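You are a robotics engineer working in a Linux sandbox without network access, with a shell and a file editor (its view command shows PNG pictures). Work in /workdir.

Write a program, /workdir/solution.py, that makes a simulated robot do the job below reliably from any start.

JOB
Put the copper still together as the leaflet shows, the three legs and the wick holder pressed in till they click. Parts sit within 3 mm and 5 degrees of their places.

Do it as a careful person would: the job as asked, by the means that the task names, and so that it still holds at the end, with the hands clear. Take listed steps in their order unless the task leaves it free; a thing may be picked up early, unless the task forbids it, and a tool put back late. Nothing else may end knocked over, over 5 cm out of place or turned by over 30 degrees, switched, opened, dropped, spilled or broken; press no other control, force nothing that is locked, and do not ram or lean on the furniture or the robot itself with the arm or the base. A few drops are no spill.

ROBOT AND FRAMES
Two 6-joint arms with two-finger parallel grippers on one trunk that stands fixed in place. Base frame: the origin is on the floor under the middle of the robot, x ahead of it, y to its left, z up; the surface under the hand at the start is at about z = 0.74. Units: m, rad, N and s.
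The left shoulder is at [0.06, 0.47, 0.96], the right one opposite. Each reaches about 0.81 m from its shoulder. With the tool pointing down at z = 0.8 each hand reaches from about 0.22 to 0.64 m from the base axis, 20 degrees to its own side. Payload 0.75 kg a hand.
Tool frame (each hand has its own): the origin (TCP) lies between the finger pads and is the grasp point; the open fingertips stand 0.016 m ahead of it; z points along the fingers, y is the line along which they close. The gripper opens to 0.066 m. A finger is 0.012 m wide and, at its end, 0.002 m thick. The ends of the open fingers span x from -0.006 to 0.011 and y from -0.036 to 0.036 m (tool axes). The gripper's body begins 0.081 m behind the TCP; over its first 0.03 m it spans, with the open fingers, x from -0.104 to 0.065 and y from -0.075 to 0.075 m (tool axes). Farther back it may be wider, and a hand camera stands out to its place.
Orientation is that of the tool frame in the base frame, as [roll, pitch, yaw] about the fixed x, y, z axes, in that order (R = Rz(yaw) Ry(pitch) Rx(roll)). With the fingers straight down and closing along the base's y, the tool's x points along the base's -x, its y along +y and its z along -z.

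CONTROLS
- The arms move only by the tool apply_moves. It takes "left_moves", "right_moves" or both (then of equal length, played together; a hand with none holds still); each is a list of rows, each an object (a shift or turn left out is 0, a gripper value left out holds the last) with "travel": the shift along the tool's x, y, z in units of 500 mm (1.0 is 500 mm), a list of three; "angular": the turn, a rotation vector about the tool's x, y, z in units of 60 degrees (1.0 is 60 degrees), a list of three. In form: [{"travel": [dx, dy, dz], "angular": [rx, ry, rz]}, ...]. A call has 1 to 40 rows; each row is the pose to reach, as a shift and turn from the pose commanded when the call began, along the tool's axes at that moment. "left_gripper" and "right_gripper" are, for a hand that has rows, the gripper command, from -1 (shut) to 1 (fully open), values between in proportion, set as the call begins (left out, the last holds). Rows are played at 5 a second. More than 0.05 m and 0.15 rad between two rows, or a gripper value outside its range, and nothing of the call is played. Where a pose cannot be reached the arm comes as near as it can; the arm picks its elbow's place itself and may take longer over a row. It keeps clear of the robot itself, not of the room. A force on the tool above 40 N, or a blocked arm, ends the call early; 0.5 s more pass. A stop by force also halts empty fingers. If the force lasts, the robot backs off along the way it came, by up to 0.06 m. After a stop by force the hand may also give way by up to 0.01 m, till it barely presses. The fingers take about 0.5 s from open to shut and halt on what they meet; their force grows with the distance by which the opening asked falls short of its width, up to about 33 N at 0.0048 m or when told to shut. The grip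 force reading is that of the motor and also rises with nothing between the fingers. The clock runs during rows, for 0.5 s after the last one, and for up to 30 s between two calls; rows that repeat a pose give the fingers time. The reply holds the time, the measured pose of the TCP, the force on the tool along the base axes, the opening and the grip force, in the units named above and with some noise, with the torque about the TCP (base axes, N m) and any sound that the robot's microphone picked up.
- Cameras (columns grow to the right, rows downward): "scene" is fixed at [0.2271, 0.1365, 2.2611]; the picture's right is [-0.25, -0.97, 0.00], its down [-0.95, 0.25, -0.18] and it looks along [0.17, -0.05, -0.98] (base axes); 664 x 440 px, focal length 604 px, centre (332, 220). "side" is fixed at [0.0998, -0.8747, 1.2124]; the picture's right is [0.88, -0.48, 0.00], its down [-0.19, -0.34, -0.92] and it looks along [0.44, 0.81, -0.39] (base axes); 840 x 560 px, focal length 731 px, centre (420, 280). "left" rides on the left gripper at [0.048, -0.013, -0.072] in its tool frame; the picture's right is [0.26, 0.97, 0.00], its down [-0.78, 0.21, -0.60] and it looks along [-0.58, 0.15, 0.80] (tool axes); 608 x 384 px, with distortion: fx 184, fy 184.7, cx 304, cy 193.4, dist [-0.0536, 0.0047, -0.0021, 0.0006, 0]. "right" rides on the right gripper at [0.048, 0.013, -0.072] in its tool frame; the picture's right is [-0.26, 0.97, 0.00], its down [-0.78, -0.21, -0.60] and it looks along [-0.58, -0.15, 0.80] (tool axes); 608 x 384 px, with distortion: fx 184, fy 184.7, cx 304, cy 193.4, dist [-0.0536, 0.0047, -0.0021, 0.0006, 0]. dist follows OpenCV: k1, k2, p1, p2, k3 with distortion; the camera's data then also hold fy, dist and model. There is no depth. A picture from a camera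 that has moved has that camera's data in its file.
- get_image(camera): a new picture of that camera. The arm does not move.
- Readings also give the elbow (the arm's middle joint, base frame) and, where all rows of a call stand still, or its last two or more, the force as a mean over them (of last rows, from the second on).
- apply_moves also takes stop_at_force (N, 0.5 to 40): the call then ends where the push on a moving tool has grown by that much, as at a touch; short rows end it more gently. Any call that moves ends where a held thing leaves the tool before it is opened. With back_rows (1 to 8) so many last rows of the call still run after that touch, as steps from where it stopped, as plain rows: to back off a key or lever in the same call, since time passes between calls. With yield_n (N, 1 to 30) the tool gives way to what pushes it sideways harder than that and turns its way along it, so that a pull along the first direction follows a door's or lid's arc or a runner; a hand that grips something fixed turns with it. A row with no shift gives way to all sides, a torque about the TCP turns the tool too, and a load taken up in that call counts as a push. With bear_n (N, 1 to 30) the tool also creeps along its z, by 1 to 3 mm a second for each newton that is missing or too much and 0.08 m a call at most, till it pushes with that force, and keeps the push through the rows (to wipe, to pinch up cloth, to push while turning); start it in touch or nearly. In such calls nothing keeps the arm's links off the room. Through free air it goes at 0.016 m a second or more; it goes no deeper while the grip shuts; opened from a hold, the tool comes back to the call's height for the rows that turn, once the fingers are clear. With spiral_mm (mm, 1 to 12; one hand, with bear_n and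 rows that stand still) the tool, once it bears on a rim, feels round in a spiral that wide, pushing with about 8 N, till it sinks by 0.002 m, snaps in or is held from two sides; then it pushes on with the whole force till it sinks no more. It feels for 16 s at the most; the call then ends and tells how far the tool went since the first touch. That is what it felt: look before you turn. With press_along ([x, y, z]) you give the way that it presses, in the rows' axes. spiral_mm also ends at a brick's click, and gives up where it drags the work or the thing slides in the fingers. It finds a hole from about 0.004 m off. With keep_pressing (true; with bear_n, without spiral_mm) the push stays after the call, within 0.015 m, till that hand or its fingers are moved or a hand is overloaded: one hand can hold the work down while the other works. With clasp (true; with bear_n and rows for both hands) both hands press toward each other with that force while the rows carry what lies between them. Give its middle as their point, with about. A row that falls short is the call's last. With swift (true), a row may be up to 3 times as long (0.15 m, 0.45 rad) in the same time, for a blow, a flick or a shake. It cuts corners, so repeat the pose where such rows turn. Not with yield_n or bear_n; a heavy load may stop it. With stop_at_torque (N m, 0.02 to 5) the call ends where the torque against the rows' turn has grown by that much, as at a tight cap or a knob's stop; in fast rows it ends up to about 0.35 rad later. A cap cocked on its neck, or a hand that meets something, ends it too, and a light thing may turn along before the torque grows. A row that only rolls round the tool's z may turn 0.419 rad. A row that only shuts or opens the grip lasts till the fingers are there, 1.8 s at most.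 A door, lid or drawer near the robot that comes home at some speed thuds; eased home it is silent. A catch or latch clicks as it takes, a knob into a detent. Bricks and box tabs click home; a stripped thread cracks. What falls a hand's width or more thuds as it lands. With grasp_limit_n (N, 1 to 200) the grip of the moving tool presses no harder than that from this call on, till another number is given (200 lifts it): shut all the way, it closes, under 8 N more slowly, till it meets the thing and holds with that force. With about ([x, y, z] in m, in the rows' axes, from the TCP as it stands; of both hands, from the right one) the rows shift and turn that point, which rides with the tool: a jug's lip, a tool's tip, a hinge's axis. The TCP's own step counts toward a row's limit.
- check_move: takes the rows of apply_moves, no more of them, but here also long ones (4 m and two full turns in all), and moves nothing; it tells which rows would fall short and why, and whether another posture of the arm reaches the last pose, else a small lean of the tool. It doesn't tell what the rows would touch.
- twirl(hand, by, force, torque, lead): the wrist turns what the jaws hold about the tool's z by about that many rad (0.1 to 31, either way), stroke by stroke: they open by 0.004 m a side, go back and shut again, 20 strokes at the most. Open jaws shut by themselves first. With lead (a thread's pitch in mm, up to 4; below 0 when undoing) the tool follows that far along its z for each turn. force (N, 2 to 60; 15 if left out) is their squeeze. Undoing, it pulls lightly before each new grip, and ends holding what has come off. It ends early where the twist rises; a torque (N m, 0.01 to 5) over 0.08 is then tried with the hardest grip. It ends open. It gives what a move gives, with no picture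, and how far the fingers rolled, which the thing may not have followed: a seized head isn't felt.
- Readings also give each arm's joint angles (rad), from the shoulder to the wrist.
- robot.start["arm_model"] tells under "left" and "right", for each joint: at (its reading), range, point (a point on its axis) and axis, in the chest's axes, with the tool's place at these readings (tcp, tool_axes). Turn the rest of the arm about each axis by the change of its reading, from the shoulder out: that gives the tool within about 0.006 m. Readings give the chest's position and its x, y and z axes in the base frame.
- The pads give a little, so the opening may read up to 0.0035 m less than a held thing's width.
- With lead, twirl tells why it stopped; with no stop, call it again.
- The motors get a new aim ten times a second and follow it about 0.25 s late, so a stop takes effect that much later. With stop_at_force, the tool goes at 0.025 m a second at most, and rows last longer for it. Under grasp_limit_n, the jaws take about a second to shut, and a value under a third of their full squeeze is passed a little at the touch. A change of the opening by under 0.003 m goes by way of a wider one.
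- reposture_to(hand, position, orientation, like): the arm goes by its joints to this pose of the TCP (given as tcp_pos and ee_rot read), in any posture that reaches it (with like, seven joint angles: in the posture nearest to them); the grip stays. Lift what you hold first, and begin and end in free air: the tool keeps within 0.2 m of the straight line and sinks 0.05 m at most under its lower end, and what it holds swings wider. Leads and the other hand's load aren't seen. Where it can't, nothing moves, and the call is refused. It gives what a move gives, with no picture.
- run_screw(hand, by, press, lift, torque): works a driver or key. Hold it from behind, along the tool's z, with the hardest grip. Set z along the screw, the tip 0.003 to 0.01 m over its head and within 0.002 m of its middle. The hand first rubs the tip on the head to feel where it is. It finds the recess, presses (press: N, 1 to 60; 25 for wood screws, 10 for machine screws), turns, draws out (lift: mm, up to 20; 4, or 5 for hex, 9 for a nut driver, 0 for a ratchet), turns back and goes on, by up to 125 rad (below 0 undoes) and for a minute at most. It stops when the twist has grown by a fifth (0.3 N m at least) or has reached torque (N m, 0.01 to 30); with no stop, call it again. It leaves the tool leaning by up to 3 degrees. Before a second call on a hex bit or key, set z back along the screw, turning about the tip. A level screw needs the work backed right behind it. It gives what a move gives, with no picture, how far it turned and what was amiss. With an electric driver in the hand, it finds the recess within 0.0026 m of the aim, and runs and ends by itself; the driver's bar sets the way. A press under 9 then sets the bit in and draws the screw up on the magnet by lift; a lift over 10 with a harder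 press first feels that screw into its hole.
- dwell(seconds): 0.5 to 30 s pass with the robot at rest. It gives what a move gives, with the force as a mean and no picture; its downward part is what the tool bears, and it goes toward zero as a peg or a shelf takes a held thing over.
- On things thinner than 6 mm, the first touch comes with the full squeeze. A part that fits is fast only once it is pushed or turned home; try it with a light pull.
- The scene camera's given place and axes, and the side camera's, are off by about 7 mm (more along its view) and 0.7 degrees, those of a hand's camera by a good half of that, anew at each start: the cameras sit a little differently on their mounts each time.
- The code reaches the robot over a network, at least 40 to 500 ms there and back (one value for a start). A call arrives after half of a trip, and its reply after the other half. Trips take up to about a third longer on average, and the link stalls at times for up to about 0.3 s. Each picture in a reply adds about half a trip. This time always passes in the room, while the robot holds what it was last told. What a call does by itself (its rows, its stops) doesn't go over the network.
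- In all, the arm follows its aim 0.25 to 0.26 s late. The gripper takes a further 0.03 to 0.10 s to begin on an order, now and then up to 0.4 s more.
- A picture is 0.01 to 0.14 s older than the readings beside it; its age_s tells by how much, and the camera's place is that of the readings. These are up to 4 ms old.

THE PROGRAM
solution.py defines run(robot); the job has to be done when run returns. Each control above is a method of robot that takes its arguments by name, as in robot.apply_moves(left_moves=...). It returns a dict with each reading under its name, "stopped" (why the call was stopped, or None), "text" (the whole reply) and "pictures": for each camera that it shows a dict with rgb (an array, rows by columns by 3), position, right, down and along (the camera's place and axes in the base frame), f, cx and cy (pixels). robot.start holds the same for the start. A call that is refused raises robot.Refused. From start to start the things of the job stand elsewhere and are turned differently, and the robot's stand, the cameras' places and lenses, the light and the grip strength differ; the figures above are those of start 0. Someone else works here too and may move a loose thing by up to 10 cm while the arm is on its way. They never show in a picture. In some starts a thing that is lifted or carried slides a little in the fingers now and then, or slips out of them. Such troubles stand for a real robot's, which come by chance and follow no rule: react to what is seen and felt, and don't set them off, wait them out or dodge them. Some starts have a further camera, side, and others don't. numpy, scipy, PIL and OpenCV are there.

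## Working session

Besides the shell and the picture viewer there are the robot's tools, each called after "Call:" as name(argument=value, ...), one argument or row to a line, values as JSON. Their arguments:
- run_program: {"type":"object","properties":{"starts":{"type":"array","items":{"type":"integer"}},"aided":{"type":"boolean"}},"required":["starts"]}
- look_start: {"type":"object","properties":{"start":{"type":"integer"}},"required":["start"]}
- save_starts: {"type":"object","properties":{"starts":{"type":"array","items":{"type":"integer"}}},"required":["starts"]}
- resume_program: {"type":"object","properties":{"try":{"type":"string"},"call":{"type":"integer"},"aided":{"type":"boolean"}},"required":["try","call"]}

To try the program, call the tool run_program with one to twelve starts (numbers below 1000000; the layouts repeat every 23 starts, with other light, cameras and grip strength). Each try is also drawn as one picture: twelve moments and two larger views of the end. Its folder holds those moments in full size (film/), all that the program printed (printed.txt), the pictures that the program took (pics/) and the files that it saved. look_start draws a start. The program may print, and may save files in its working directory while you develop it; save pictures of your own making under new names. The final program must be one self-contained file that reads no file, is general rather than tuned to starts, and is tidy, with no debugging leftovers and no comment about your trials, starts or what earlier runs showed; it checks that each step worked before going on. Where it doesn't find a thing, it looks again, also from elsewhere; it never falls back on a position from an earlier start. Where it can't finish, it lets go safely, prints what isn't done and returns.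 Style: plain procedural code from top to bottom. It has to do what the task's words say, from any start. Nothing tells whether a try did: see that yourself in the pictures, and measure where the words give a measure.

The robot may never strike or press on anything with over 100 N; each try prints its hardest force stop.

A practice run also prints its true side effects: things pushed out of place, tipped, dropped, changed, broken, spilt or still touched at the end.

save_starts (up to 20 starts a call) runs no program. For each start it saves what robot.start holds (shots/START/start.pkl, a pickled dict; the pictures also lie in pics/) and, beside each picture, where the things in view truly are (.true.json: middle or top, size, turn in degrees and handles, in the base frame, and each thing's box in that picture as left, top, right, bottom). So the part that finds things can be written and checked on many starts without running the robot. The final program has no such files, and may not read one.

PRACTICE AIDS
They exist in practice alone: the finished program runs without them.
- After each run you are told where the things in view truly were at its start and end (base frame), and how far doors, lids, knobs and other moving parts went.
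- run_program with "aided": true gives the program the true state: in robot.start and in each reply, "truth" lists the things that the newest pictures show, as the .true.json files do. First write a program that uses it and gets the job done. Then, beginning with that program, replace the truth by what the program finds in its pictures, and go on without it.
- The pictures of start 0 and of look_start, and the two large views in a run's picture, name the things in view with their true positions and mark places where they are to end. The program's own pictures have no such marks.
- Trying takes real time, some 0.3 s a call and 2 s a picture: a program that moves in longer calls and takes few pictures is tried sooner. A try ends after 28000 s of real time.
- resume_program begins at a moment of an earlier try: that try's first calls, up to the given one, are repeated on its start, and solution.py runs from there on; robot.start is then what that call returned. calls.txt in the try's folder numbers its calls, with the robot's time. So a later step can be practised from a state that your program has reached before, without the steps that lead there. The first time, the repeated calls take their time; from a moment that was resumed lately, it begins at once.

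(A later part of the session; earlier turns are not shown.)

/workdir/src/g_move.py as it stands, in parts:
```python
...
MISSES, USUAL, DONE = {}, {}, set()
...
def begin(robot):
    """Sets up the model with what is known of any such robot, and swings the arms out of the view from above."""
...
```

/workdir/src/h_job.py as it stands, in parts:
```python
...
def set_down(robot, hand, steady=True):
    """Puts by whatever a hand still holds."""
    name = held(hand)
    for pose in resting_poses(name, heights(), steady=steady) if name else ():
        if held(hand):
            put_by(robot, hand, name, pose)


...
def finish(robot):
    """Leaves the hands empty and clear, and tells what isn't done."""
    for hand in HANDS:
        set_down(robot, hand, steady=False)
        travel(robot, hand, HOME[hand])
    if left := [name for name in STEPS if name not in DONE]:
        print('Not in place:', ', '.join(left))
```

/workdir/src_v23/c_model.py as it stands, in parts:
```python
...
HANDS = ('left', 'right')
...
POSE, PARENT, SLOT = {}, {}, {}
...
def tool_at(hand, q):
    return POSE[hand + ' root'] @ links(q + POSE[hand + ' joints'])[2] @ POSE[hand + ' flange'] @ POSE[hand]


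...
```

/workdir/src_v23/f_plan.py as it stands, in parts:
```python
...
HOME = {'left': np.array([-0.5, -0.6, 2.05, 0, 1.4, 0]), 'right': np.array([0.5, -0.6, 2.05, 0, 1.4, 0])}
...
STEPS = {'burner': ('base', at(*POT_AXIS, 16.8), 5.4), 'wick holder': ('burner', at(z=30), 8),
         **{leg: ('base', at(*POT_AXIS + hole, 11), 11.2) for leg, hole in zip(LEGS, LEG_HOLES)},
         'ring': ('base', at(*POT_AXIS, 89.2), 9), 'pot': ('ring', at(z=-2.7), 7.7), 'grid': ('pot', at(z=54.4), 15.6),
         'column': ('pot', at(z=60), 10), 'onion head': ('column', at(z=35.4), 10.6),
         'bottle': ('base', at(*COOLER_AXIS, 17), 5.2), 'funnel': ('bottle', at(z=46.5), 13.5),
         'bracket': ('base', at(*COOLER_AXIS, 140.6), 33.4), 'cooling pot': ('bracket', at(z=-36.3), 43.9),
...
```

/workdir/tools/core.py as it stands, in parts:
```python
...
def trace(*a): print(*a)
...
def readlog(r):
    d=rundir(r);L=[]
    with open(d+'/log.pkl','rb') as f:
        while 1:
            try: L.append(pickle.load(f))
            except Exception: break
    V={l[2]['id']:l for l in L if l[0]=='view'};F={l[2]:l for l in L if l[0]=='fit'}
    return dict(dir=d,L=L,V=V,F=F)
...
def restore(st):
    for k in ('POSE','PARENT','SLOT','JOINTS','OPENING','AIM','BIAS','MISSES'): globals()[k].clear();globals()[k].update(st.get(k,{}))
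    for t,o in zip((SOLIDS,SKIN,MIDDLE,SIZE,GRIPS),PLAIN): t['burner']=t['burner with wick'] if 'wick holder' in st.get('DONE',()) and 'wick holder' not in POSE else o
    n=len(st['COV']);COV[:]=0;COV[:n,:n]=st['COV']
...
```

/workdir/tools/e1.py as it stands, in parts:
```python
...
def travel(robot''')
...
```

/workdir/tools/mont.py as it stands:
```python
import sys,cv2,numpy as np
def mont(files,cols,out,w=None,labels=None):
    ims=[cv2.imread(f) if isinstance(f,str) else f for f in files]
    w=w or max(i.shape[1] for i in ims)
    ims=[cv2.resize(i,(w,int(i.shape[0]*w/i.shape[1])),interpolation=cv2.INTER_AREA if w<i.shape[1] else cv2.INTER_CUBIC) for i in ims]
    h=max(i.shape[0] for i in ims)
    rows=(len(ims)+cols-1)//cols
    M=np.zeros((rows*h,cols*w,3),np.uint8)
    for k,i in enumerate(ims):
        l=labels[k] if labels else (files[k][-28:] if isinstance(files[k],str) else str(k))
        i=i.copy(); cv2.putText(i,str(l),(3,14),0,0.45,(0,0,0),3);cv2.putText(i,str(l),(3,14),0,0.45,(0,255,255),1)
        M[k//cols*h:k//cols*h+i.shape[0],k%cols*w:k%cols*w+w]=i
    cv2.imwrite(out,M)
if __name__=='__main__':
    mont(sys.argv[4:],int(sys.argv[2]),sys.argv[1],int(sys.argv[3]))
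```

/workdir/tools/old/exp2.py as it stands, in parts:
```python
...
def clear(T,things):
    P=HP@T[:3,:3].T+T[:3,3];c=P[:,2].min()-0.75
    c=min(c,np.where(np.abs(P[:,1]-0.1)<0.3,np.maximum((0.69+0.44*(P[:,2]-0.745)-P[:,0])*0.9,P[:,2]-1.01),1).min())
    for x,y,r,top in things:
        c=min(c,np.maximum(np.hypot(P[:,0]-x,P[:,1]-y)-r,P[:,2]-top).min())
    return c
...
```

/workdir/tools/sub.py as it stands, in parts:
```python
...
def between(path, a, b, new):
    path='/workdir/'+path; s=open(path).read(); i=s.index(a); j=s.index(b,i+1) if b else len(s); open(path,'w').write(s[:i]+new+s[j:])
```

View /workdir/v/a.png

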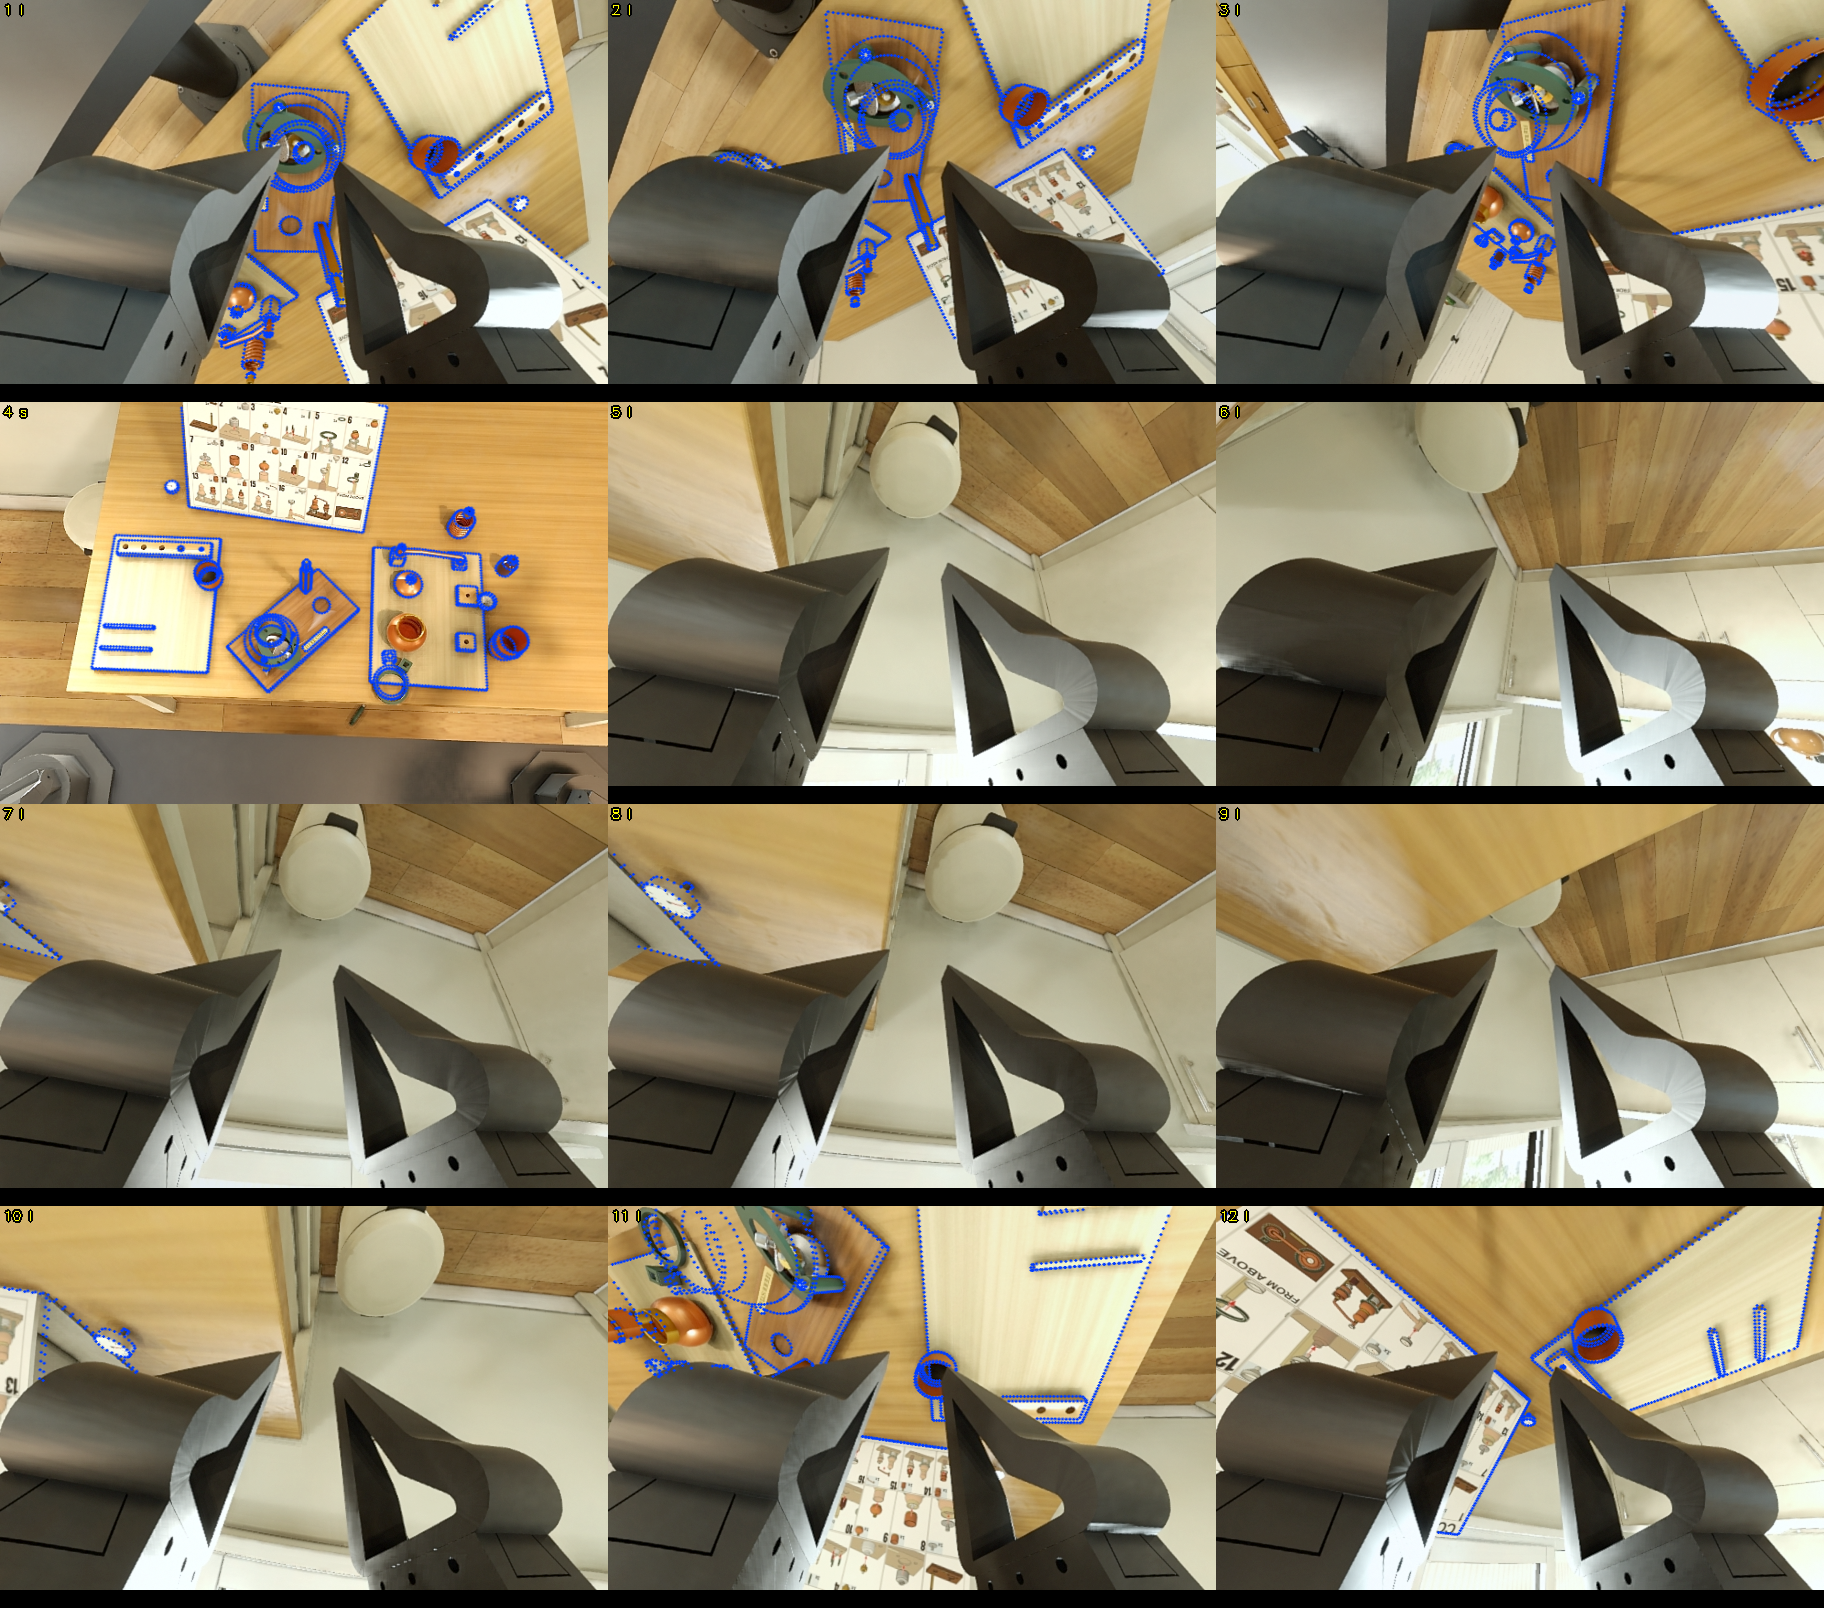

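```bash
cd /workdir/tools; export OPENBLAS_NUM_THREADS=1; sed -n '436,450p' ../runs/026_start116/calls.txt | cut -c1-250; echo; sed -n '436,444p' ../runs/025_start116/calls.txt | cut -c1-250; cat > t116b.py <<'E'
from core import *
for run,a,b in (('025_start116',436,443),('026_start116',441,447)):
  R=readlog(run)
  for l in R['L']:
    if l[0]=='call' and a<=l[1]<=b:
        r=l[4];print(l[1],[ (k,len(v)) if k.endswith('moves') else (k,v) for k,v in l[3].items()],r['clock'],r['stopped'],[ (np.array(r[h+'_tcp_pos'])*1000).round() for h in HANDS],r['left_opening'],r['left_wrist_force'],r['right_wrist_force'],[x for x in r['text'].split('\n') if 'heard' in x])
    if l[0]=='follow' and a<=l[1]<=b and run[:3]=='026':
        print(' follow',l[2],'from',l[3],'lead',l[4]*1000);print(tool_at(l[2],l[5])[:,:3,3]*1000 if POSE else '')
    if l[0]=='step' and l[1]==441: restore(l[3])
E
python3 t116b.py
```

```text
436 756.7 s get_image
437 758.6 s apply_moves
438 760.0 s apply_moves
439 762.4 s apply_moves
440 762.6 s get_image
441 763.1 s get_image
442 765.4 s apply_moves
443 769.1 s apply_moves
444 772.7 s apply_moves
445 775.0 s apply_moves
446 775.2 s get_image
447 779.5 s apply_moves
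448 779.8 s get_image
449 784.6 s apply_moves
450 784.8 s get_image

436 763.4 s get_image
437 765.3 s apply_moves
438 766.7 s apply_moves
439 769.0 s apply_moves
440 769.3 s get_image
441 769.7 s get_image
442 775.5 s apply_moves
443 781.2 s apply_moves
444 787.2 s apply_moves
437 [('left_moves', 3)] 765.3 None [array([363.,  83., 912.]), array([383., -67., 952.])] 0.0129 [3.3, -4.5, 5.4] [-0.4, -1.0, 0.5] []
438 [('left_moves', 2), ('left_gripper', -0.3303030303030303)] 766.7 None [array([363.,  83., 912.]), array([383., -67., 952.])] 0.0219 [-2.4, 3.4, -1.6] [-0.4, -0.1, 0.9] []
439 [('left_moves', 8)] 769.0 None [array([365.,  83., 952.]), array([383., -67., 952.])] 0.0219 [-11.4, 13.5, -3.2] [0.1, -1.5, 1.0] []
442 [('left_moves', 2), ('left_gripper', -0.09090909090909094)] 775.5 None [array([365.,  83., 953.]), array([383., -67., 952.])] 0.0299 [-11.5, 13.0, -3.8] [-0.6, 0.0, -0.5] []
443 [('left_moves', 2), ('left_gripper', -0.09090909090909094)] 781.2 None [array([365.,  83., 953.]), array([383., -67., 952.])] 0.0299 [-7.8, 8.5, -0.9] [-1.3, -0.4, 1.6] []
442 [('left_moves', 2), ('left_gripper', -0.09090909090909094)] 765.4 None [array([366.,  82., 952.]), array([384., -67., 952.])] 0.0297 [3.8, -3.6, 3.1] [0.4, -1.0, 0.4] []
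443 [('right_moves', 9)] 769.1 None [array([366.,  83., 951.]), array([ 394., -106.,  982.])] 0.0297 [2.0, -3.2, 2.7] [7.5, 4.6, -1.6] []
 follow right from [ 0.59  0.39  1.72  1.21  0.97 -1.12] lead [-2.46  8.21  3.32 -0.94  6.87 -7.71]
[[ 387.67  -71.19  957.15]
 [ 388.92  -77.07  961.  ]
 [ 390.17  -82.96  964.85]
 [ 391.41  -88.84  968.7 ]
 [ 392.66  -94.73  972.55]
 [ 393.91 -100.62  976.41]
 [ 395.16 -106.5   980.26]]
444 [('right_moves', 14)] 772.7 None [array([366.,  83., 951.]), array([ 266., -360., 1091.])] 0.0297 [-0.1, -0.8, 1.0] [3.5, 3.6, 2.8] []
 follow right from [ 0.5   0.31  1.74  1.16  1.06 -1.1 ] lead [ -3.08 -17.65   8.43  -5.06   4.43   1.6 ]
[[ 382.01 -117.81  997.16]
 [ 364.25 -137.77 1011.49]
 [ 348.02 -159.81 1023.56]
 [ 333.59 -183.34 1033.74]
 [ 321.43 -206.87 1042.12]
 [ 311.31 -229.69 1049.18]
 [ 302.79 -251.65 1055.34]
 [ 295.49 -272.67 1060.89]
 [ 289.14 -292.65 1066.  ]
 [ 283.52 -311.5  1070.77]
 [ 278.51 -329.04 1075.21]
 [ 274.07 -344.95 1079.27]
 [ 270.5  -357.78 1082.58]]
445 [('left_moves', 6)] 775.0 None [array([358.,  86., 968.]), array([ 265., -360., 1091.])] 0.0297 [12.3, -13.0, 2.6] [4.1, 2.0, 2.5] []
 follow left from [-0.9   0.93  0.51 -0.01  2.12  0.12] lead [-0.78 18.46 -4.49  2.54  5.93  3.87]
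[[366.09  88.35 973.55]
 [362.68  91.53 997.93]
 [362.26  91.82 982.05]
 [361.73  92.48 963.23]]
447 [('left_moves', 8)] 779.5 None [array([356.,  86., 975.]), array([ 265., -360., 1090.])] 0.0297 [7.9, -12.2, 0.7] [3.3, 2.7, 1.4] []
 follow left from [-0.9   0.69  0.85 -0.02  1.86  0.1 ] lead [ -1.84 -20.62   3.69  -3.17  -1.98  -4.75]
[[ 360.5    91.74  993.26]
 [ 358.78   93.67 1019.78]
 [ 356.26   96.64 1045.34]
 [ 357.98   93.99 1035.13]
 [ 360.36   90.69 1011.79]
 [ 361.4    88.9   989.98]
 [ 361.23   88.24  972.03]]
```

View /workdir/runs/026_start116/film.png

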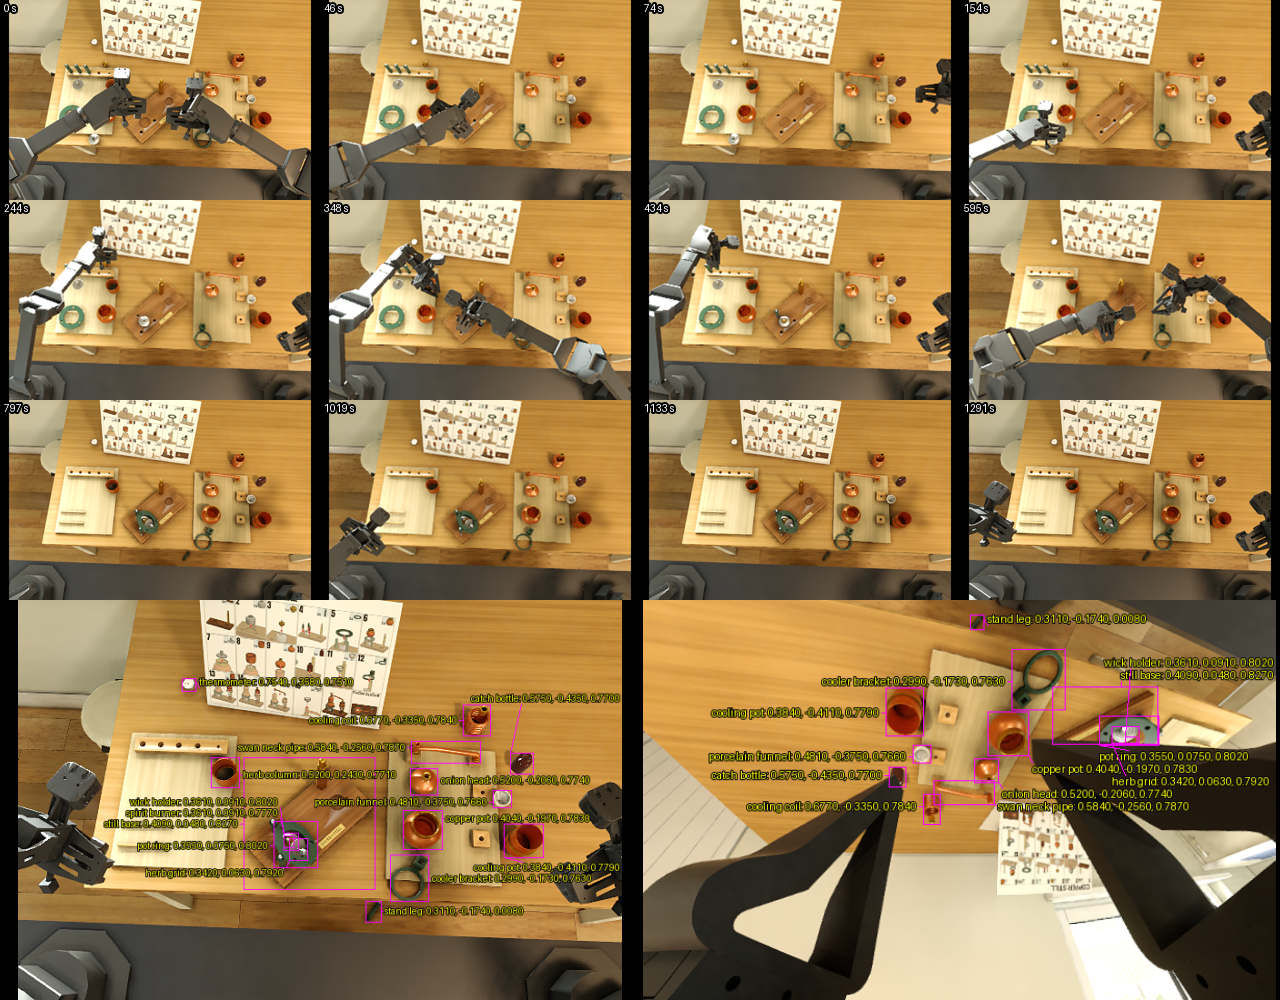

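```bash
cd /workdir/runs/026_start116; ls film; ls pics | head -8; ls pics | wc -l; ls ../025_start116/pics | tail -5; diff <(head -441 calls.txt | awk '{print $1,$4}') <(head -441 ../025_start116/calls.txt | awk '{print $1,$4}') | head; paste <(head -441 calls.txt) <(head -441 ../025_start116/calls.txt) | awk 'NR%40==0'
```

```text
00_0s.png
01_46s.png
02_74s.png
03_154s.png
04_244s.png
05_348s.png
06_434s.png
07_595s.png
08_797s.png
09_1019s.png
10_1133s.png
11_1291s.png
484_right.json
484_right.png
490_left.json
490_left.png
492_left.json
492_left.png
494_left.json
494_left.png
146
478_right.png
482_left.json
482_left.png
483_right.json
483_right.png
40 136.8 s get_image	40 138.9 s get_image
80 192.0 s get_image	80 194.8 s get_image
120 293.0 s apply_moves	120 296.2 s apply_moves
160 344.4 s get_image	160 348.1 s get_image
200 410.1 s apply_moves	200 414.4 s apply_moves
240 480.9 s get_image	240 485.5 s get_image
280 534.5 s apply_moves	280 539.6 s apply_moves
320 593.9 s apply_moves	320 599.2 s apply_moves
360 651.5 s get_image	360 657.4 s get_image
400 715.0 s apply_moves	400 721.4 s apply_moves
440 762.6 s get_image	440 769.3 s get_image
```

```bash
cd /workdir/tools; cat > e2.py <<'E'
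from sub import *
between('src/h_job.py','def run(robot):',None,'''def finish(robot):
    """Leaves the hands empty and clear."""
    for hand in HANDS:
        set_down(robot, hand, steady=False)
    for hand in HANDS:
        travel(robot, hand, HOME[hand])


def run(robot):
    begin(robot)
    for stage in (survey, assemble, finish):
        try:
            stage(robot)
        except Exception as error:
            print(f'Could not {stage.__name__}: {error!r}')
            trace('ERROR', __import__('traceback').format_exc())
    if left := [name for name in STEPS if name not in DONE]:
        print('Not in place:', ', '.join(left))
''')
E
python3 e2.py; cd ..; tools/build.sh
```

```text
2261 solution.py
```

Call:
run_program(
  starts=[115,118,123,124,125,126,128,129],
  aided=true,
)

```text
start 115: the program ran to its end; ended at 1316 s after 679 calls; force stops 0; side effects: none; picture: runs/027_start115/film.png
truly, at the start (base frame, m): still base middle [0.532, 0.051, 0.827], turned -87.0 degrees; spirit burner middle [0.506, 0.468, 0.767], turned 143.0 degrees; pot ring middle [0.368, 0.41, 0.759], turned -91.0 degrees; copper pot middle [0.327, 0.292, 0.783], turned -165.0 degrees; herb grid middle [0.712, 0.417, 0.753], turned 160.0 degrees; herb column middle [0.507, 0.246, 0.771], turned -96.0 degrees; onion head middle [0.368, -0.402, 0.771], turned -87.0 degrees; catch bottle middle [0.59, -0.433, 0.758], turned 3.0 degrees; porcelain funnel middle [0.325, -0.145, 0.766], turned 175.0 degrees; cooler bracket middle [0.343, 0.123, 0.755], turned -58.0 degrees; cooling pot middle [0.506, -0.231, 0.787], turned 141.0 degrees; cooling coil middle [0.357, -0.023, 0.784], turned -49.0 degrees; swan neck pipe middle [0.584, -0.26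, 0.787], turned -91.0 degrees; thermometer middle [0.366, 0.508, 0.751], turned -19.0 degrees; wick holder middle [0.49, 0.391, 0.762], turned -176.0 degrees; stand leg middle [0.584, 0.439, 0.793], turned -91.0 degrees
truly, at the end (base frame, m): still base middle [0.531, 0.051, 0.827], turned -87.0 degrees; spirit burner middle [0.524, 0.116, 0.777], turned 98.0 degrees; pot ring middle [0.525, 0.116, 0.833], turned -87.0 degrees; copper pot middle [0.525, 0.116, 0.862], turned -161.0 degrees; herb grid middle [0.526, 0.116, 0.894], turned 134.0 degrees; herb column middle [0.525, 0.116, 0.91], turned -101.0 degrees; onion head middle [0.524, 0.115, 0.95], turned 35.0 degrees; catch bottle middle [0.532, -0.029, 0.788], turned 27.0 degrees; porcelain funnel middle [0.531, -0.029, 0.822], turned -173.0 degrees; cooler bracket middle [0.545, -0.028, 0.896], turned -87.0 degrees; cooling pot middle [0.532, -0.028, 0.884], turned 157.0 degrees; cooling coil middle [0.531, -0.029, 0.903], turned -46.0 degrees; swan neck pipe middle [0.527, 0.043, 0.973], turned -87.0 degrees; thermometer middle [0.524, 0.116, 1.007], turned 23.0 degrees; wick holder middle [0.524, 0.116, 0.802], turned 156.0 degrees; stand leg middle [0.504, 0.077, 0.796], turned 173.0 degrees
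calls 679 pics 290 cpu 300 wall 2173 mem 348

start 118: the program ran to its end; ended at 1136 s after 657 calls; force stops 0; side effects: none; picture: runs/027_start118/film.png
truly, at the start (base frame, m): still base middle [0.482, 0.042, 0.827], turned -89.0 degrees; spirit burner middle [0.698, 0.476, 0.759], turned -173.0 degrees; pot ring middle [0.375, 0.412, 0.759], turned -90.0 degrees; copper pot middle [0.335, 0.045, 0.775], turned 122.0 degrees; herb grid middle [0.356, 0.169, 0.753], turned -63.0 degrees; herb column middle [0.499, 0.222, 0.77], turned 93.0 degrees; onion head middle [0.454, -0.446, 0.766], turned -154.0 degrees; catch bottle middle [0.481, -0.142, 0.778], turned 113.0 degrees; porcelain funnel middle [0.415, -0.266, 0.766], turned 126.0 degrees; cooler bracket middle [0.275, -0.147, 0.759], turned -179.0 degrees; cooling pot middle [0.672, -0.252, 0.779], turned 8.0 degrees; cooling coil middle [0.338, -0.255, 0.792], turned -129.0 degrees; swan neck pipe middle [0.595, -0.255, 0.787], turned -90.0 degrees; thermometer middle [0.295, 0.315, 0.751], turned -29.0 degrees; wick holder middle [0.665, 0.407, 0.754], turned 146.0 degrees; stand leg middle [0.59, 0.445, 0.793], turned -90.0 degrees
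truly, at the end (base frame, m): still base middle [0.482, 0.043, 0.827], turned -89.0 degrees; spirit burner middle [0.478, 0.108, 0.777], turned 147.0 degrees; pot ring middle [0.478, 0.107, 0.833], turned -89.0 degrees; copper pot middle [0.479, 0.107, 0.862], turned 132.0 degrees; herb grid middle [0.479, 0.107, 0.894], turned -13.0 degrees; herb column middle [0.479, 0.107, 0.91], turned -117.0 degrees; onion head middle [0.479, 0.107, 0.95], turned 157.0 degrees; catch bottle middle [0.479, -0.037, 0.788], turned 101.0 degrees; porcelain funnel middle [0.48, -0.038, 0.822], turned 86.0 degrees; cooler bracket middle [0.493, -0.037, 0.896], turned -89.0 degrees; cooling pot middle [0.48, -0.037, 0.884], turned 40.0 degrees; cooling coil middle [0.479, -0.038, 0.903], turned -148.0 degrees; swan neck pipe middle [0.479, 0.034, 0.973], turned -90.0 degrees; thermometer middle [0.479, 0.107, 1.007], turned -68.0 degrees; wick holder middle [0.478, 0.108, 0.802], turned 15.0 degrees; stand leg middle [0.456, 0.069, 0.796], turned 170.0 degrees
calls 657 pics 280 cpu 273 wall 2016 mem 436

start 123: the program ran to its end; ended at 1293 s after 671 calls; force stops 0; side effects: none; picture: runs/027_start123/film.png
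truly, at the start (base frame, m): still base middle [0.473, 0.013, 0.827], turned 22.0 degrees; spirit burner middle [0.492, 0.426, 0.767], turned -86.0 degrees; pot ring middle [0.375, 0.362, 0.759], turned -90.0 degrees; copper pot middle [0.341, 0.192, 0.783], turned -3.0 degrees; herb grid middle [0.524, 0.245, 0.761], turned -95.0 degrees; herb column middle [0.696, 0.278, 0.763], turned -18.0 degrees; onion head middle [0.506, -0.512, 0.766], turned 125.0 degrees; catch bottle middle [0.541, -0.212, 0.778], turned -16.0 degrees; porcelain funnel middle [0.555, -0.143, 0.758], turned -143.0 degrees; cooler bracket middle [0.296, -0.226, 0.761], turned 24.0 degrees; cooling pot middle [0.31, -0.37, 0.787], turned -118.0 degrees; cooling coil middle [0.418, -0.269, 0.792], turned 83.0 degrees; swan neck pipe middle [0.595, -0.305, 0.787], turned -90.0 degrees; thermometer middle [0.407, 0.445, 0.751], turned -88.0 degrees; wick holder middle [0.579, 0.449, 0.754], turned -142.0 degrees; stand leg middle [0.59, 0.395, 0.793], turned -90.0 degrees
truly, at the end (base frame, m): still base middle [0.473, 0.013, 0.827], turned 22.0 degrees; spirit burner middle [0.413, -0.014, 0.777], turned -143.0 degrees; pot ring middle [0.414, -0.015, 0.833], turned 142.0 degrees; copper pot middle [0.415, -0.015, 0.862], turned -11.0 degrees; herb grid middle [0.416, -0.016, 0.894], turned -144.0 degrees; herb column middle [0.415, -0.015, 0.91], turned -47.0 degrees; onion head middle [0.415, -0.015, 0.95], turned -173.0 degrees; catch bottle middle [0.549, 0.04, 0.788], turned 100.0 degrees; porcelain funnel middle [0.55, 0.04, 0.822], turned -81.0 degrees; cooler bracket middle [0.543, 0.052, 0.896], turned 22.0 degrees; cooling pot middle [0.548, 0.041, 0.884], turned -156.0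 degrees; cooling coil middle [0.549, 0.041, 0.903], turned 4.0 degrees; swan neck pipe middle [0.483, 0.013, 0.973], turned 23.0 degrees; thermometer middle [0.416, -0.015, 1.007], turned -66.0 degrees; wick holder middle [0.413, -0.014, 0.802], turned -110.0 degrees; stand leg middle [0.457, -0.021, 0.796], turned -108.0 degrees
calls 671 pics 293 cpu 277 wall 2161 mem 420

start 124: the program ran to its end; ended at 1441 s after 725 calls; force stops 0; side effects: none; picture: runs/027_start124/film.png
truly, at the start (base frame, m): still base middle [0.545, 0.035, 0.827], turned -93.0 degrees; spirit burner middle [0.29, 0.323, 0.765], turned -85.0 degrees; pot ring middle [0.367, 0.418, 0.759], turned -90.0 degrees; copper pot middle [0.389, 0.135, 0.775], turned -31.0 degrees; herb grid middle [0.64, 0.39, 0.757], turned 179.0 degrees; herb column middle [0.517, 0.25, 0.771], turned 89.0 degrees; onion head middle [0.688, -0.261, 0.766], turned 40.0 degrees; catch bottle middle [0.278, -0.155, 0.77], turned -148.0 degrees; porcelain funnel middle [0.337, -0.35, 0.766], turned -5.0 degrees; cooler bracket middle [0.373, -0.003, 0.755], turned 140.0 degrees; cooling pot middle [0.454, -0.441, 0.779], turned -70.0 degrees; cooling coil middle [0.354, -0.188, 0.792], turned -41.0 degrees; swan neck pipe middle [0.595, -0.255, 0.787], turned -90.0 degrees; thermometer middle [0.427, 0.323, 0.759], turned -149.0 degrees; wick holder middle [0.503, 0.401, 0.762], turned -10.0 degrees; stand leg middle [0.581, 0.453, 0.793], turned -90.0 degrees
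truly, at the end (base frame, m): still base middle [0.545, 0.035, 0.827], turned -93.0 degrees; spirit burner middle [0.544, 0.101, 0.777], turned 173.0 degrees; pot ring middle [0.545, 0.1, 0.833], turned 147.0 degrees; copper pot middle [0.546, 0.1, 0.862], turned -25.0 degrees; herb grid middle [0.548, 0.1, 0.894], turned 112.0 degrees; herb column middle [0.547, 0.1, 0.91], turned 65.0 degrees; onion head middle [0.548, 0.1, 0.95], turned 17.0 degrees; catch bottle middle [0.537, -0.045, 0.788], turned -92.0 degrees; porcelain funnel middle [0.537, -0.045, 0.822], turned -38.0 degrees; cooler bracket middle [0.55, -0.045, 0.896], turned -93.0 degrees; cooling pot middle [0.537, -0.045, 0.884], turned -82.0 degrees; cooling coil middle [0.535, -0.044, 0.903], turned -14.0 degrees; swan neck pipe middle [0.541, 0.028, 0.973], turned -95.0 degrees; thermometer middle [0.547, 0.1, 1.007], turned -85.0 degrees; wick holder middle [0.544, 0.101, 0.802], turned -34.0 degrees; stand leg middle [0.521, 0.064, 0.796], turned -134.0 degrees
calls 725 pics 314 cpu 282 wall 2384 mem 365

start 125: the program ran to its end; ended at 1241 s after 761 calls; force stops 0; side effects: none; picture: runs/027_start125/film.png
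truly, at the start (base frame, m): still base middle [0.403, 0.005, 0.827], turned 6.0 degrees; spirit burner middle [0.653, 0.45, 0.759], turned -90.0 degrees; pot ring middle [0.325, 0.412, 0.759], turned -90.0 degrees; copper pot middle [0.533, 0.158, 0.775], turned 55.0 degrees; herb grid middle [0.32, 0.286, 0.761], turned 58.0 degrees; herb column middle [0.287, 0.143, 0.763], turned -89.0 degrees; onion head middle [0.65, -0.222, 0.766], turned 121.0 degrees; catch bottle middle [0.383, -0.356, 0.778], turned 2.0 degrees; porcelain funnel middle [0.276, -0.311, 0.766], turned -101.0 degrees; cooler bracket middle [0.313, -0.227, 0.763], turned -80.0 degrees; cooling pot middle [0.505, -0.424, 0.779], turned -34.0 degrees; cooling coil middle [0.445, -0.282, 0.792], turned -90.0 degrees; swan neck pipe middle [0.525, -0.283, 0.787], turned -90.0 degrees; thermometer middle [0.391, 0.29, 0.759], turned 6.0 degrees; wick holder middle [0.578, 0.068, 0.754], turned -77.0 degrees; stand leg middle [0.54, 0.445, 0.793], turned -90.0 degrees
truly, at the end (base frame, m): still base middle [0.403, 0.005, 0.827], turned 6.0 degrees; spirit burner middle [0.338, -0.005, 0.777], turned -144.0 degrees; pot ring middle [0.34, -0.006, 0.833], turned -114.0 degrees; copper pot middle [0.34, -0.006, 0.862], turned 21.0 degrees; herb grid middle [0.339, -0.006, 0.894], turned 15.0 degrees; herb column middle [0.34, -0.006, 0.91], turned -112.0 degrees; onion head middle [0.34, -0.007, 0.95], turned 127.0 degrees; catch bottle middle [0.483, 0.008, 0.788], turned 27.0 degrees; porcelain funnel middle [0.483, 0.008, 0.822], turned -154.0 degrees; cooler bracket middle [0.482, 0.022, 0.896], turned 6.0 degrees; cooling pot middle [0.484, 0.01, 0.884], turned 3.0 degrees; cooling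 coil middle [0.484, 0.01, 0.903], turned -146.0 degrees; swan neck pipe middle [0.412, 0.001, 0.973], turned 6.0 degrees; thermometer middle [0.34, -0.007, 1.007], turned -48.0 degrees; wick holder middle [0.339, -0.005, 0.802], turned -90.0 degrees; stand leg middle [0.379, -0.024, 0.796], turned -135.0 degrees
calls 761 pics 326 cpu 309 wall 2201 mem 410

start 126: the program ran to its end; ended at 1162 s after 678 calls; force stops 0; side effects: none; picture: runs/027_start126/film.png
truly, at the start (base frame, m): still base middle [0.519, 0.03, 0.827], turned -89.0 degrees; spirit burner middle [0.717, 0.333, 0.759], turned 69.0 degrees; pot ring middle [0.375, 0.412, 0.759], turned -90.0 degrees; copper pot middle [0.312, 0.242, 0.783], turned -118.0 degrees; herb grid middle [0.311, 0.065, 0.753], turned 117.0 degrees; herb column middle [0.533, 0.495, 0.768], turned 12.0 degrees; onion head middle [0.341, -0.046, 0.766], turned -150.0 degrees; catch bottle middle [0.546, -0.424, 0.77], turned -25.0 degrees; porcelain funnel middle [0.391, -0.377, 0.766], turned 95.0 degrees; cooler bracket middle [0.35, -0.165, 0.763], turned 171.0 degrees; cooling pot middle [0.466, -0.282, 0.787], turned 149.0 degrees; cooling coil middle [0.494, -0.161, 0.792], turned -69.0 degrees; swan neck pipe middle [0.593, -0.248, 0.787], turned -88.0 degrees; thermometer middle [0.386, 0.04, 0.751], turned -27.0 degrees; wick holder middle [0.661, 0.417, 0.754], turned -20.0 degrees; stand leg middle [0.59, 0.445, 0.793], turned -90.0 degrees
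truly, at the end (base frame, m): still base middle [0.519, 0.03, 0.827], turned -89.0 degrees; spirit burner middle [0.515, 0.094, 0.777], turned 69.0 degrees; pot ring middle [0.515, 0.094, 0.833], turned -89.0 degrees; copper pot middle [0.516, 0.094, 0.862], turned -118.0 degrees; herb grid middle [0.516, 0.094, 0.894], turned 141.0 degrees; herb column middle [0.516, 0.094, 0.91], turned -37.0 degrees; onion head middle [0.517, 0.094, 0.95], turned -129.0 degrees; catch bottle middle [0.517, -0.049, 0.788], turned -25.0 degrees; porcelain funnel middle [0.517, -0.049, 0.822], turned 66.0 degrees; cooler bracket middle [0.53, -0.05, 0.896], turned -89.0 degrees; cooling pot middle [0.518, -0.05, 0.884], turned 90.0 degrees; cooling coil middle [0.517, -0.051, 0.903], turned -61.0 degrees; swan neck pipe middle [0.517, 0.021, 0.973], turned -90.0 degrees; thermometer middle [0.517, 0.094, 1.007], turned -18.0 degrees; wick holder middle [0.514, 0.094, 0.802], turned 11.0 degrees; stand leg middle [0.493, 0.056, 0.796], turned -179.0 degrees
calls 678 pics 284 cpu 261 wall 1977 mem 415

start 128: the program ran to its end; ended at 1301 s after 783 calls; force stops 0; side effects: none; picture: runs/027_start128/film.png
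truly, at the start (base frame, m): still base middle [0.565, 0.0, 0.827], turned -90.0 degrees; spirit burner middle [0.469, 0.195, 0.767], turned 16.0 degrees; pot ring middle [0.4, 0.338, 0.759], turned -86.0 degrees; copper pot middle [0.412, -0.049, 0.775], turned -71.0 degrees; herb grid middle [0.423, 0.095, 0.753], turned 142.0 degrees; herb column middle [0.554, 0.279, 0.771], turned 112.0 degrees; onion head middle [0.344, -0.329, 0.772], turned -138.0 degrees; catch bottle middle [0.487, -0.502, 0.77], turned 150.0 degrees; porcelain funnel middle [0.589, -0.244, 0.766], turned 14.0 degrees; cooler bracket middle [0.461, -0.214, 0.763], turned 60.0 degrees; cooling pot middle [0.553, -0.337, 0.785], turned 35.0 degrees; cooling coil middle [0.32, -0.162, 0.784], turned -24.0 degrees; swan neck pipe middle [0.645, -0.305, 0.787], turned -90.0 degrees; thermometer middle [0.718, 0.379, 0.751], turned 38.0 degrees; wick holder middle [0.719, 0.292, 0.754], turned 153.0 degrees; stand leg middle [0.612, 0.386, 0.793], turned -86.0 degrees
truly, at the end (base frame, m): still base middle [0.565, 0.0, 0.827], turned -90.0 degrees; spirit burner middle [0.56, 0.066, 0.777], turned 6.0 degrees; pot ring middle [0.561, 0.065, 0.833], turned -90.0 degrees; copper pot middle [0.562, 0.065, 0.862], turned -51.0 degrees; herb grid middle [0.563, 0.065, 0.894], turned -158.0 degrees; herb column middle [0.562, 0.065, 0.91], turned 70.0 degrees; onion head middle [0.562, 0.065, 0.95], turned 54.0 degrees; catch bottle middle [0.562, -0.079, 0.788], turned 176.0 degrees; porcelain funnel middle [0.562, -0.079, 0.822], turned 10.0 degrees; cooler bracket middle [0.575, -0.079, 0.896], turned -90.0 degrees; cooling pot middle [0.562, -0.079, 0.884], turned 37.0 degrees; cooling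 coil middle [0.562, -0.079, 0.903], turned -64.0 degrees; swan neck pipe middle [0.562, -0.007, 0.973], turned -91.0 degrees; thermometer middle [0.563, 0.066, 1.007], turned -12.0 degrees; wick holder middle [0.56, 0.066, 0.802], turned -144.0 degrees; stand leg middle [0.539, 0.027, 0.796], turned -119.0 degrees
calls 783 pics 335 cpu 340 wall 2252 mem 394

start 129: the program ran to its end; ended at 1340 s after 692 calls; force stops 0; side effects: none; picture: runs/027_start129/film.png
truly, at the start (base frame, m): still base middle [0.527, -0.003, 0.827], turned 115.0 degrees; spirit burner middle [0.435, 0.199, 0.767], turned 160.0 degrees; pot ring middle [0.355, 0.36, 0.759], turned -90.0 degrees; copper pot middle [0.335, 0.036, 0.775], turned 162.0 degrees; herb grid middle [0.673, 0.291, 0.753], turned 80.0 degrees; herb column middle [0.317, 0.228, 0.771], turned 76.0 degrees; onion head middle [0.468, -0.238, 0.774], turned 126.0 degrees; catch bottle middle [0.326, -0.477, 0.758], turned 3.0 degrees; porcelain funnel middle [0.369, -0.058, 0.758], turned 91.0 degrees; cooler bracket middle [0.311, -0.208, 0.764], turned 87.0 degrees; cooling pot middle [0.497, -0.458, 0.779], turned 50.0 degrees; cooling coil middle [0.748, -0.259, 0.784], turned 176.0 degrees; swan neck pipe middle [0.595, -0.305, 0.787], turned -90.0 degrees; thermometer middle [0.705, 0.367, 0.751], turned 2.0 degrees; wick holder middle [0.613, 0.334, 0.754], turned -126.0 degrees; stand leg middle [0.57, 0.393, 0.793], turned -90.0 degrees
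truly, at the end (base frame, m): still base middle [0.501, 0.012, 0.827], turned 115.0 degrees; spirit burner middle [0.532, -0.045, 0.777], turned -106.0 degrees; pot ring middle [0.533, -0.045, 0.833], turned -5.0 degrees; copper pot middle [0.533, -0.045, 0.862], turned 137.0 degrees; herb grid middle [0.533, -0.045, 0.894], turned 75.0 degrees; herb column middle [0.534, -0.045, 0.91], turned -89.0 degrees; onion head middle [0.534, -0.045, 0.95], turned 112.0 degrees; catch bottle middle [0.471, 0.086, 0.788], turned -26.0 degrees; porcelain funnel middle [0.472, 0.085, 0.822], turned 23.0 degrees; cooler bracket middle [0.459, 0.081, 0.896], turned 115.0 degrees; cooling pot middle [0.47, 0.086, 0.884], turned -55.0 degrees; cooling coil middle [0.471, 0.086, 0.903], turned -152.0 degrees; swan neck pipe middle [0.502, 0.021, 0.973], turned 115.0 degrees; thermometer middle [0.534, -0.045, 1.007], turned 7.0 degrees; wick holder middle [0.532, -0.045, 0.802], turned -43.0 degrees; stand leg middle [0.536, -0.001, 0.796], turned -112.0 degrees
calls 692 pics 285 cpu 308 wall 2246 mem 412
```

```bash
cd /workdir; ls runs | tail -9; cd tools; export OPENBLAS_NUM_THREADS=1; python3 - <<'E'
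from core import *
R=readlog('027_start124')
t=R['V'][max(R['V'])][4]
print(t[:3])
E
```

```text
026_start116
027_start115
027_start118
027_start123
027_start124
027_start125
027_start126
027_start128
027_start129
[{'name': 'still base', 'centre': [0.545, 0.035, 0.827], 'size': [0.27, 0.132, 0.174], 'yaw': -93.0, 'tilt': 0, 'foot_top_z': [0.74, 0.914]}, {'name': 'spirit burner', 'centre': [0.544, 0.101, 0.777], 'size': [0.048, 0.048, 0.038], 'yaw': 173.0, 'tilt': 0, 'foot_top_z': [0.758, 0.796]}, {'name': 'pot ring', 'centre': [0.545, 0.1, 0.833], 'size': [0.108, 0.106, 0.005], 'yaw': 147.0, 'tilt': 0, 'foot_top_z': [0.83, 0.835]}]
```

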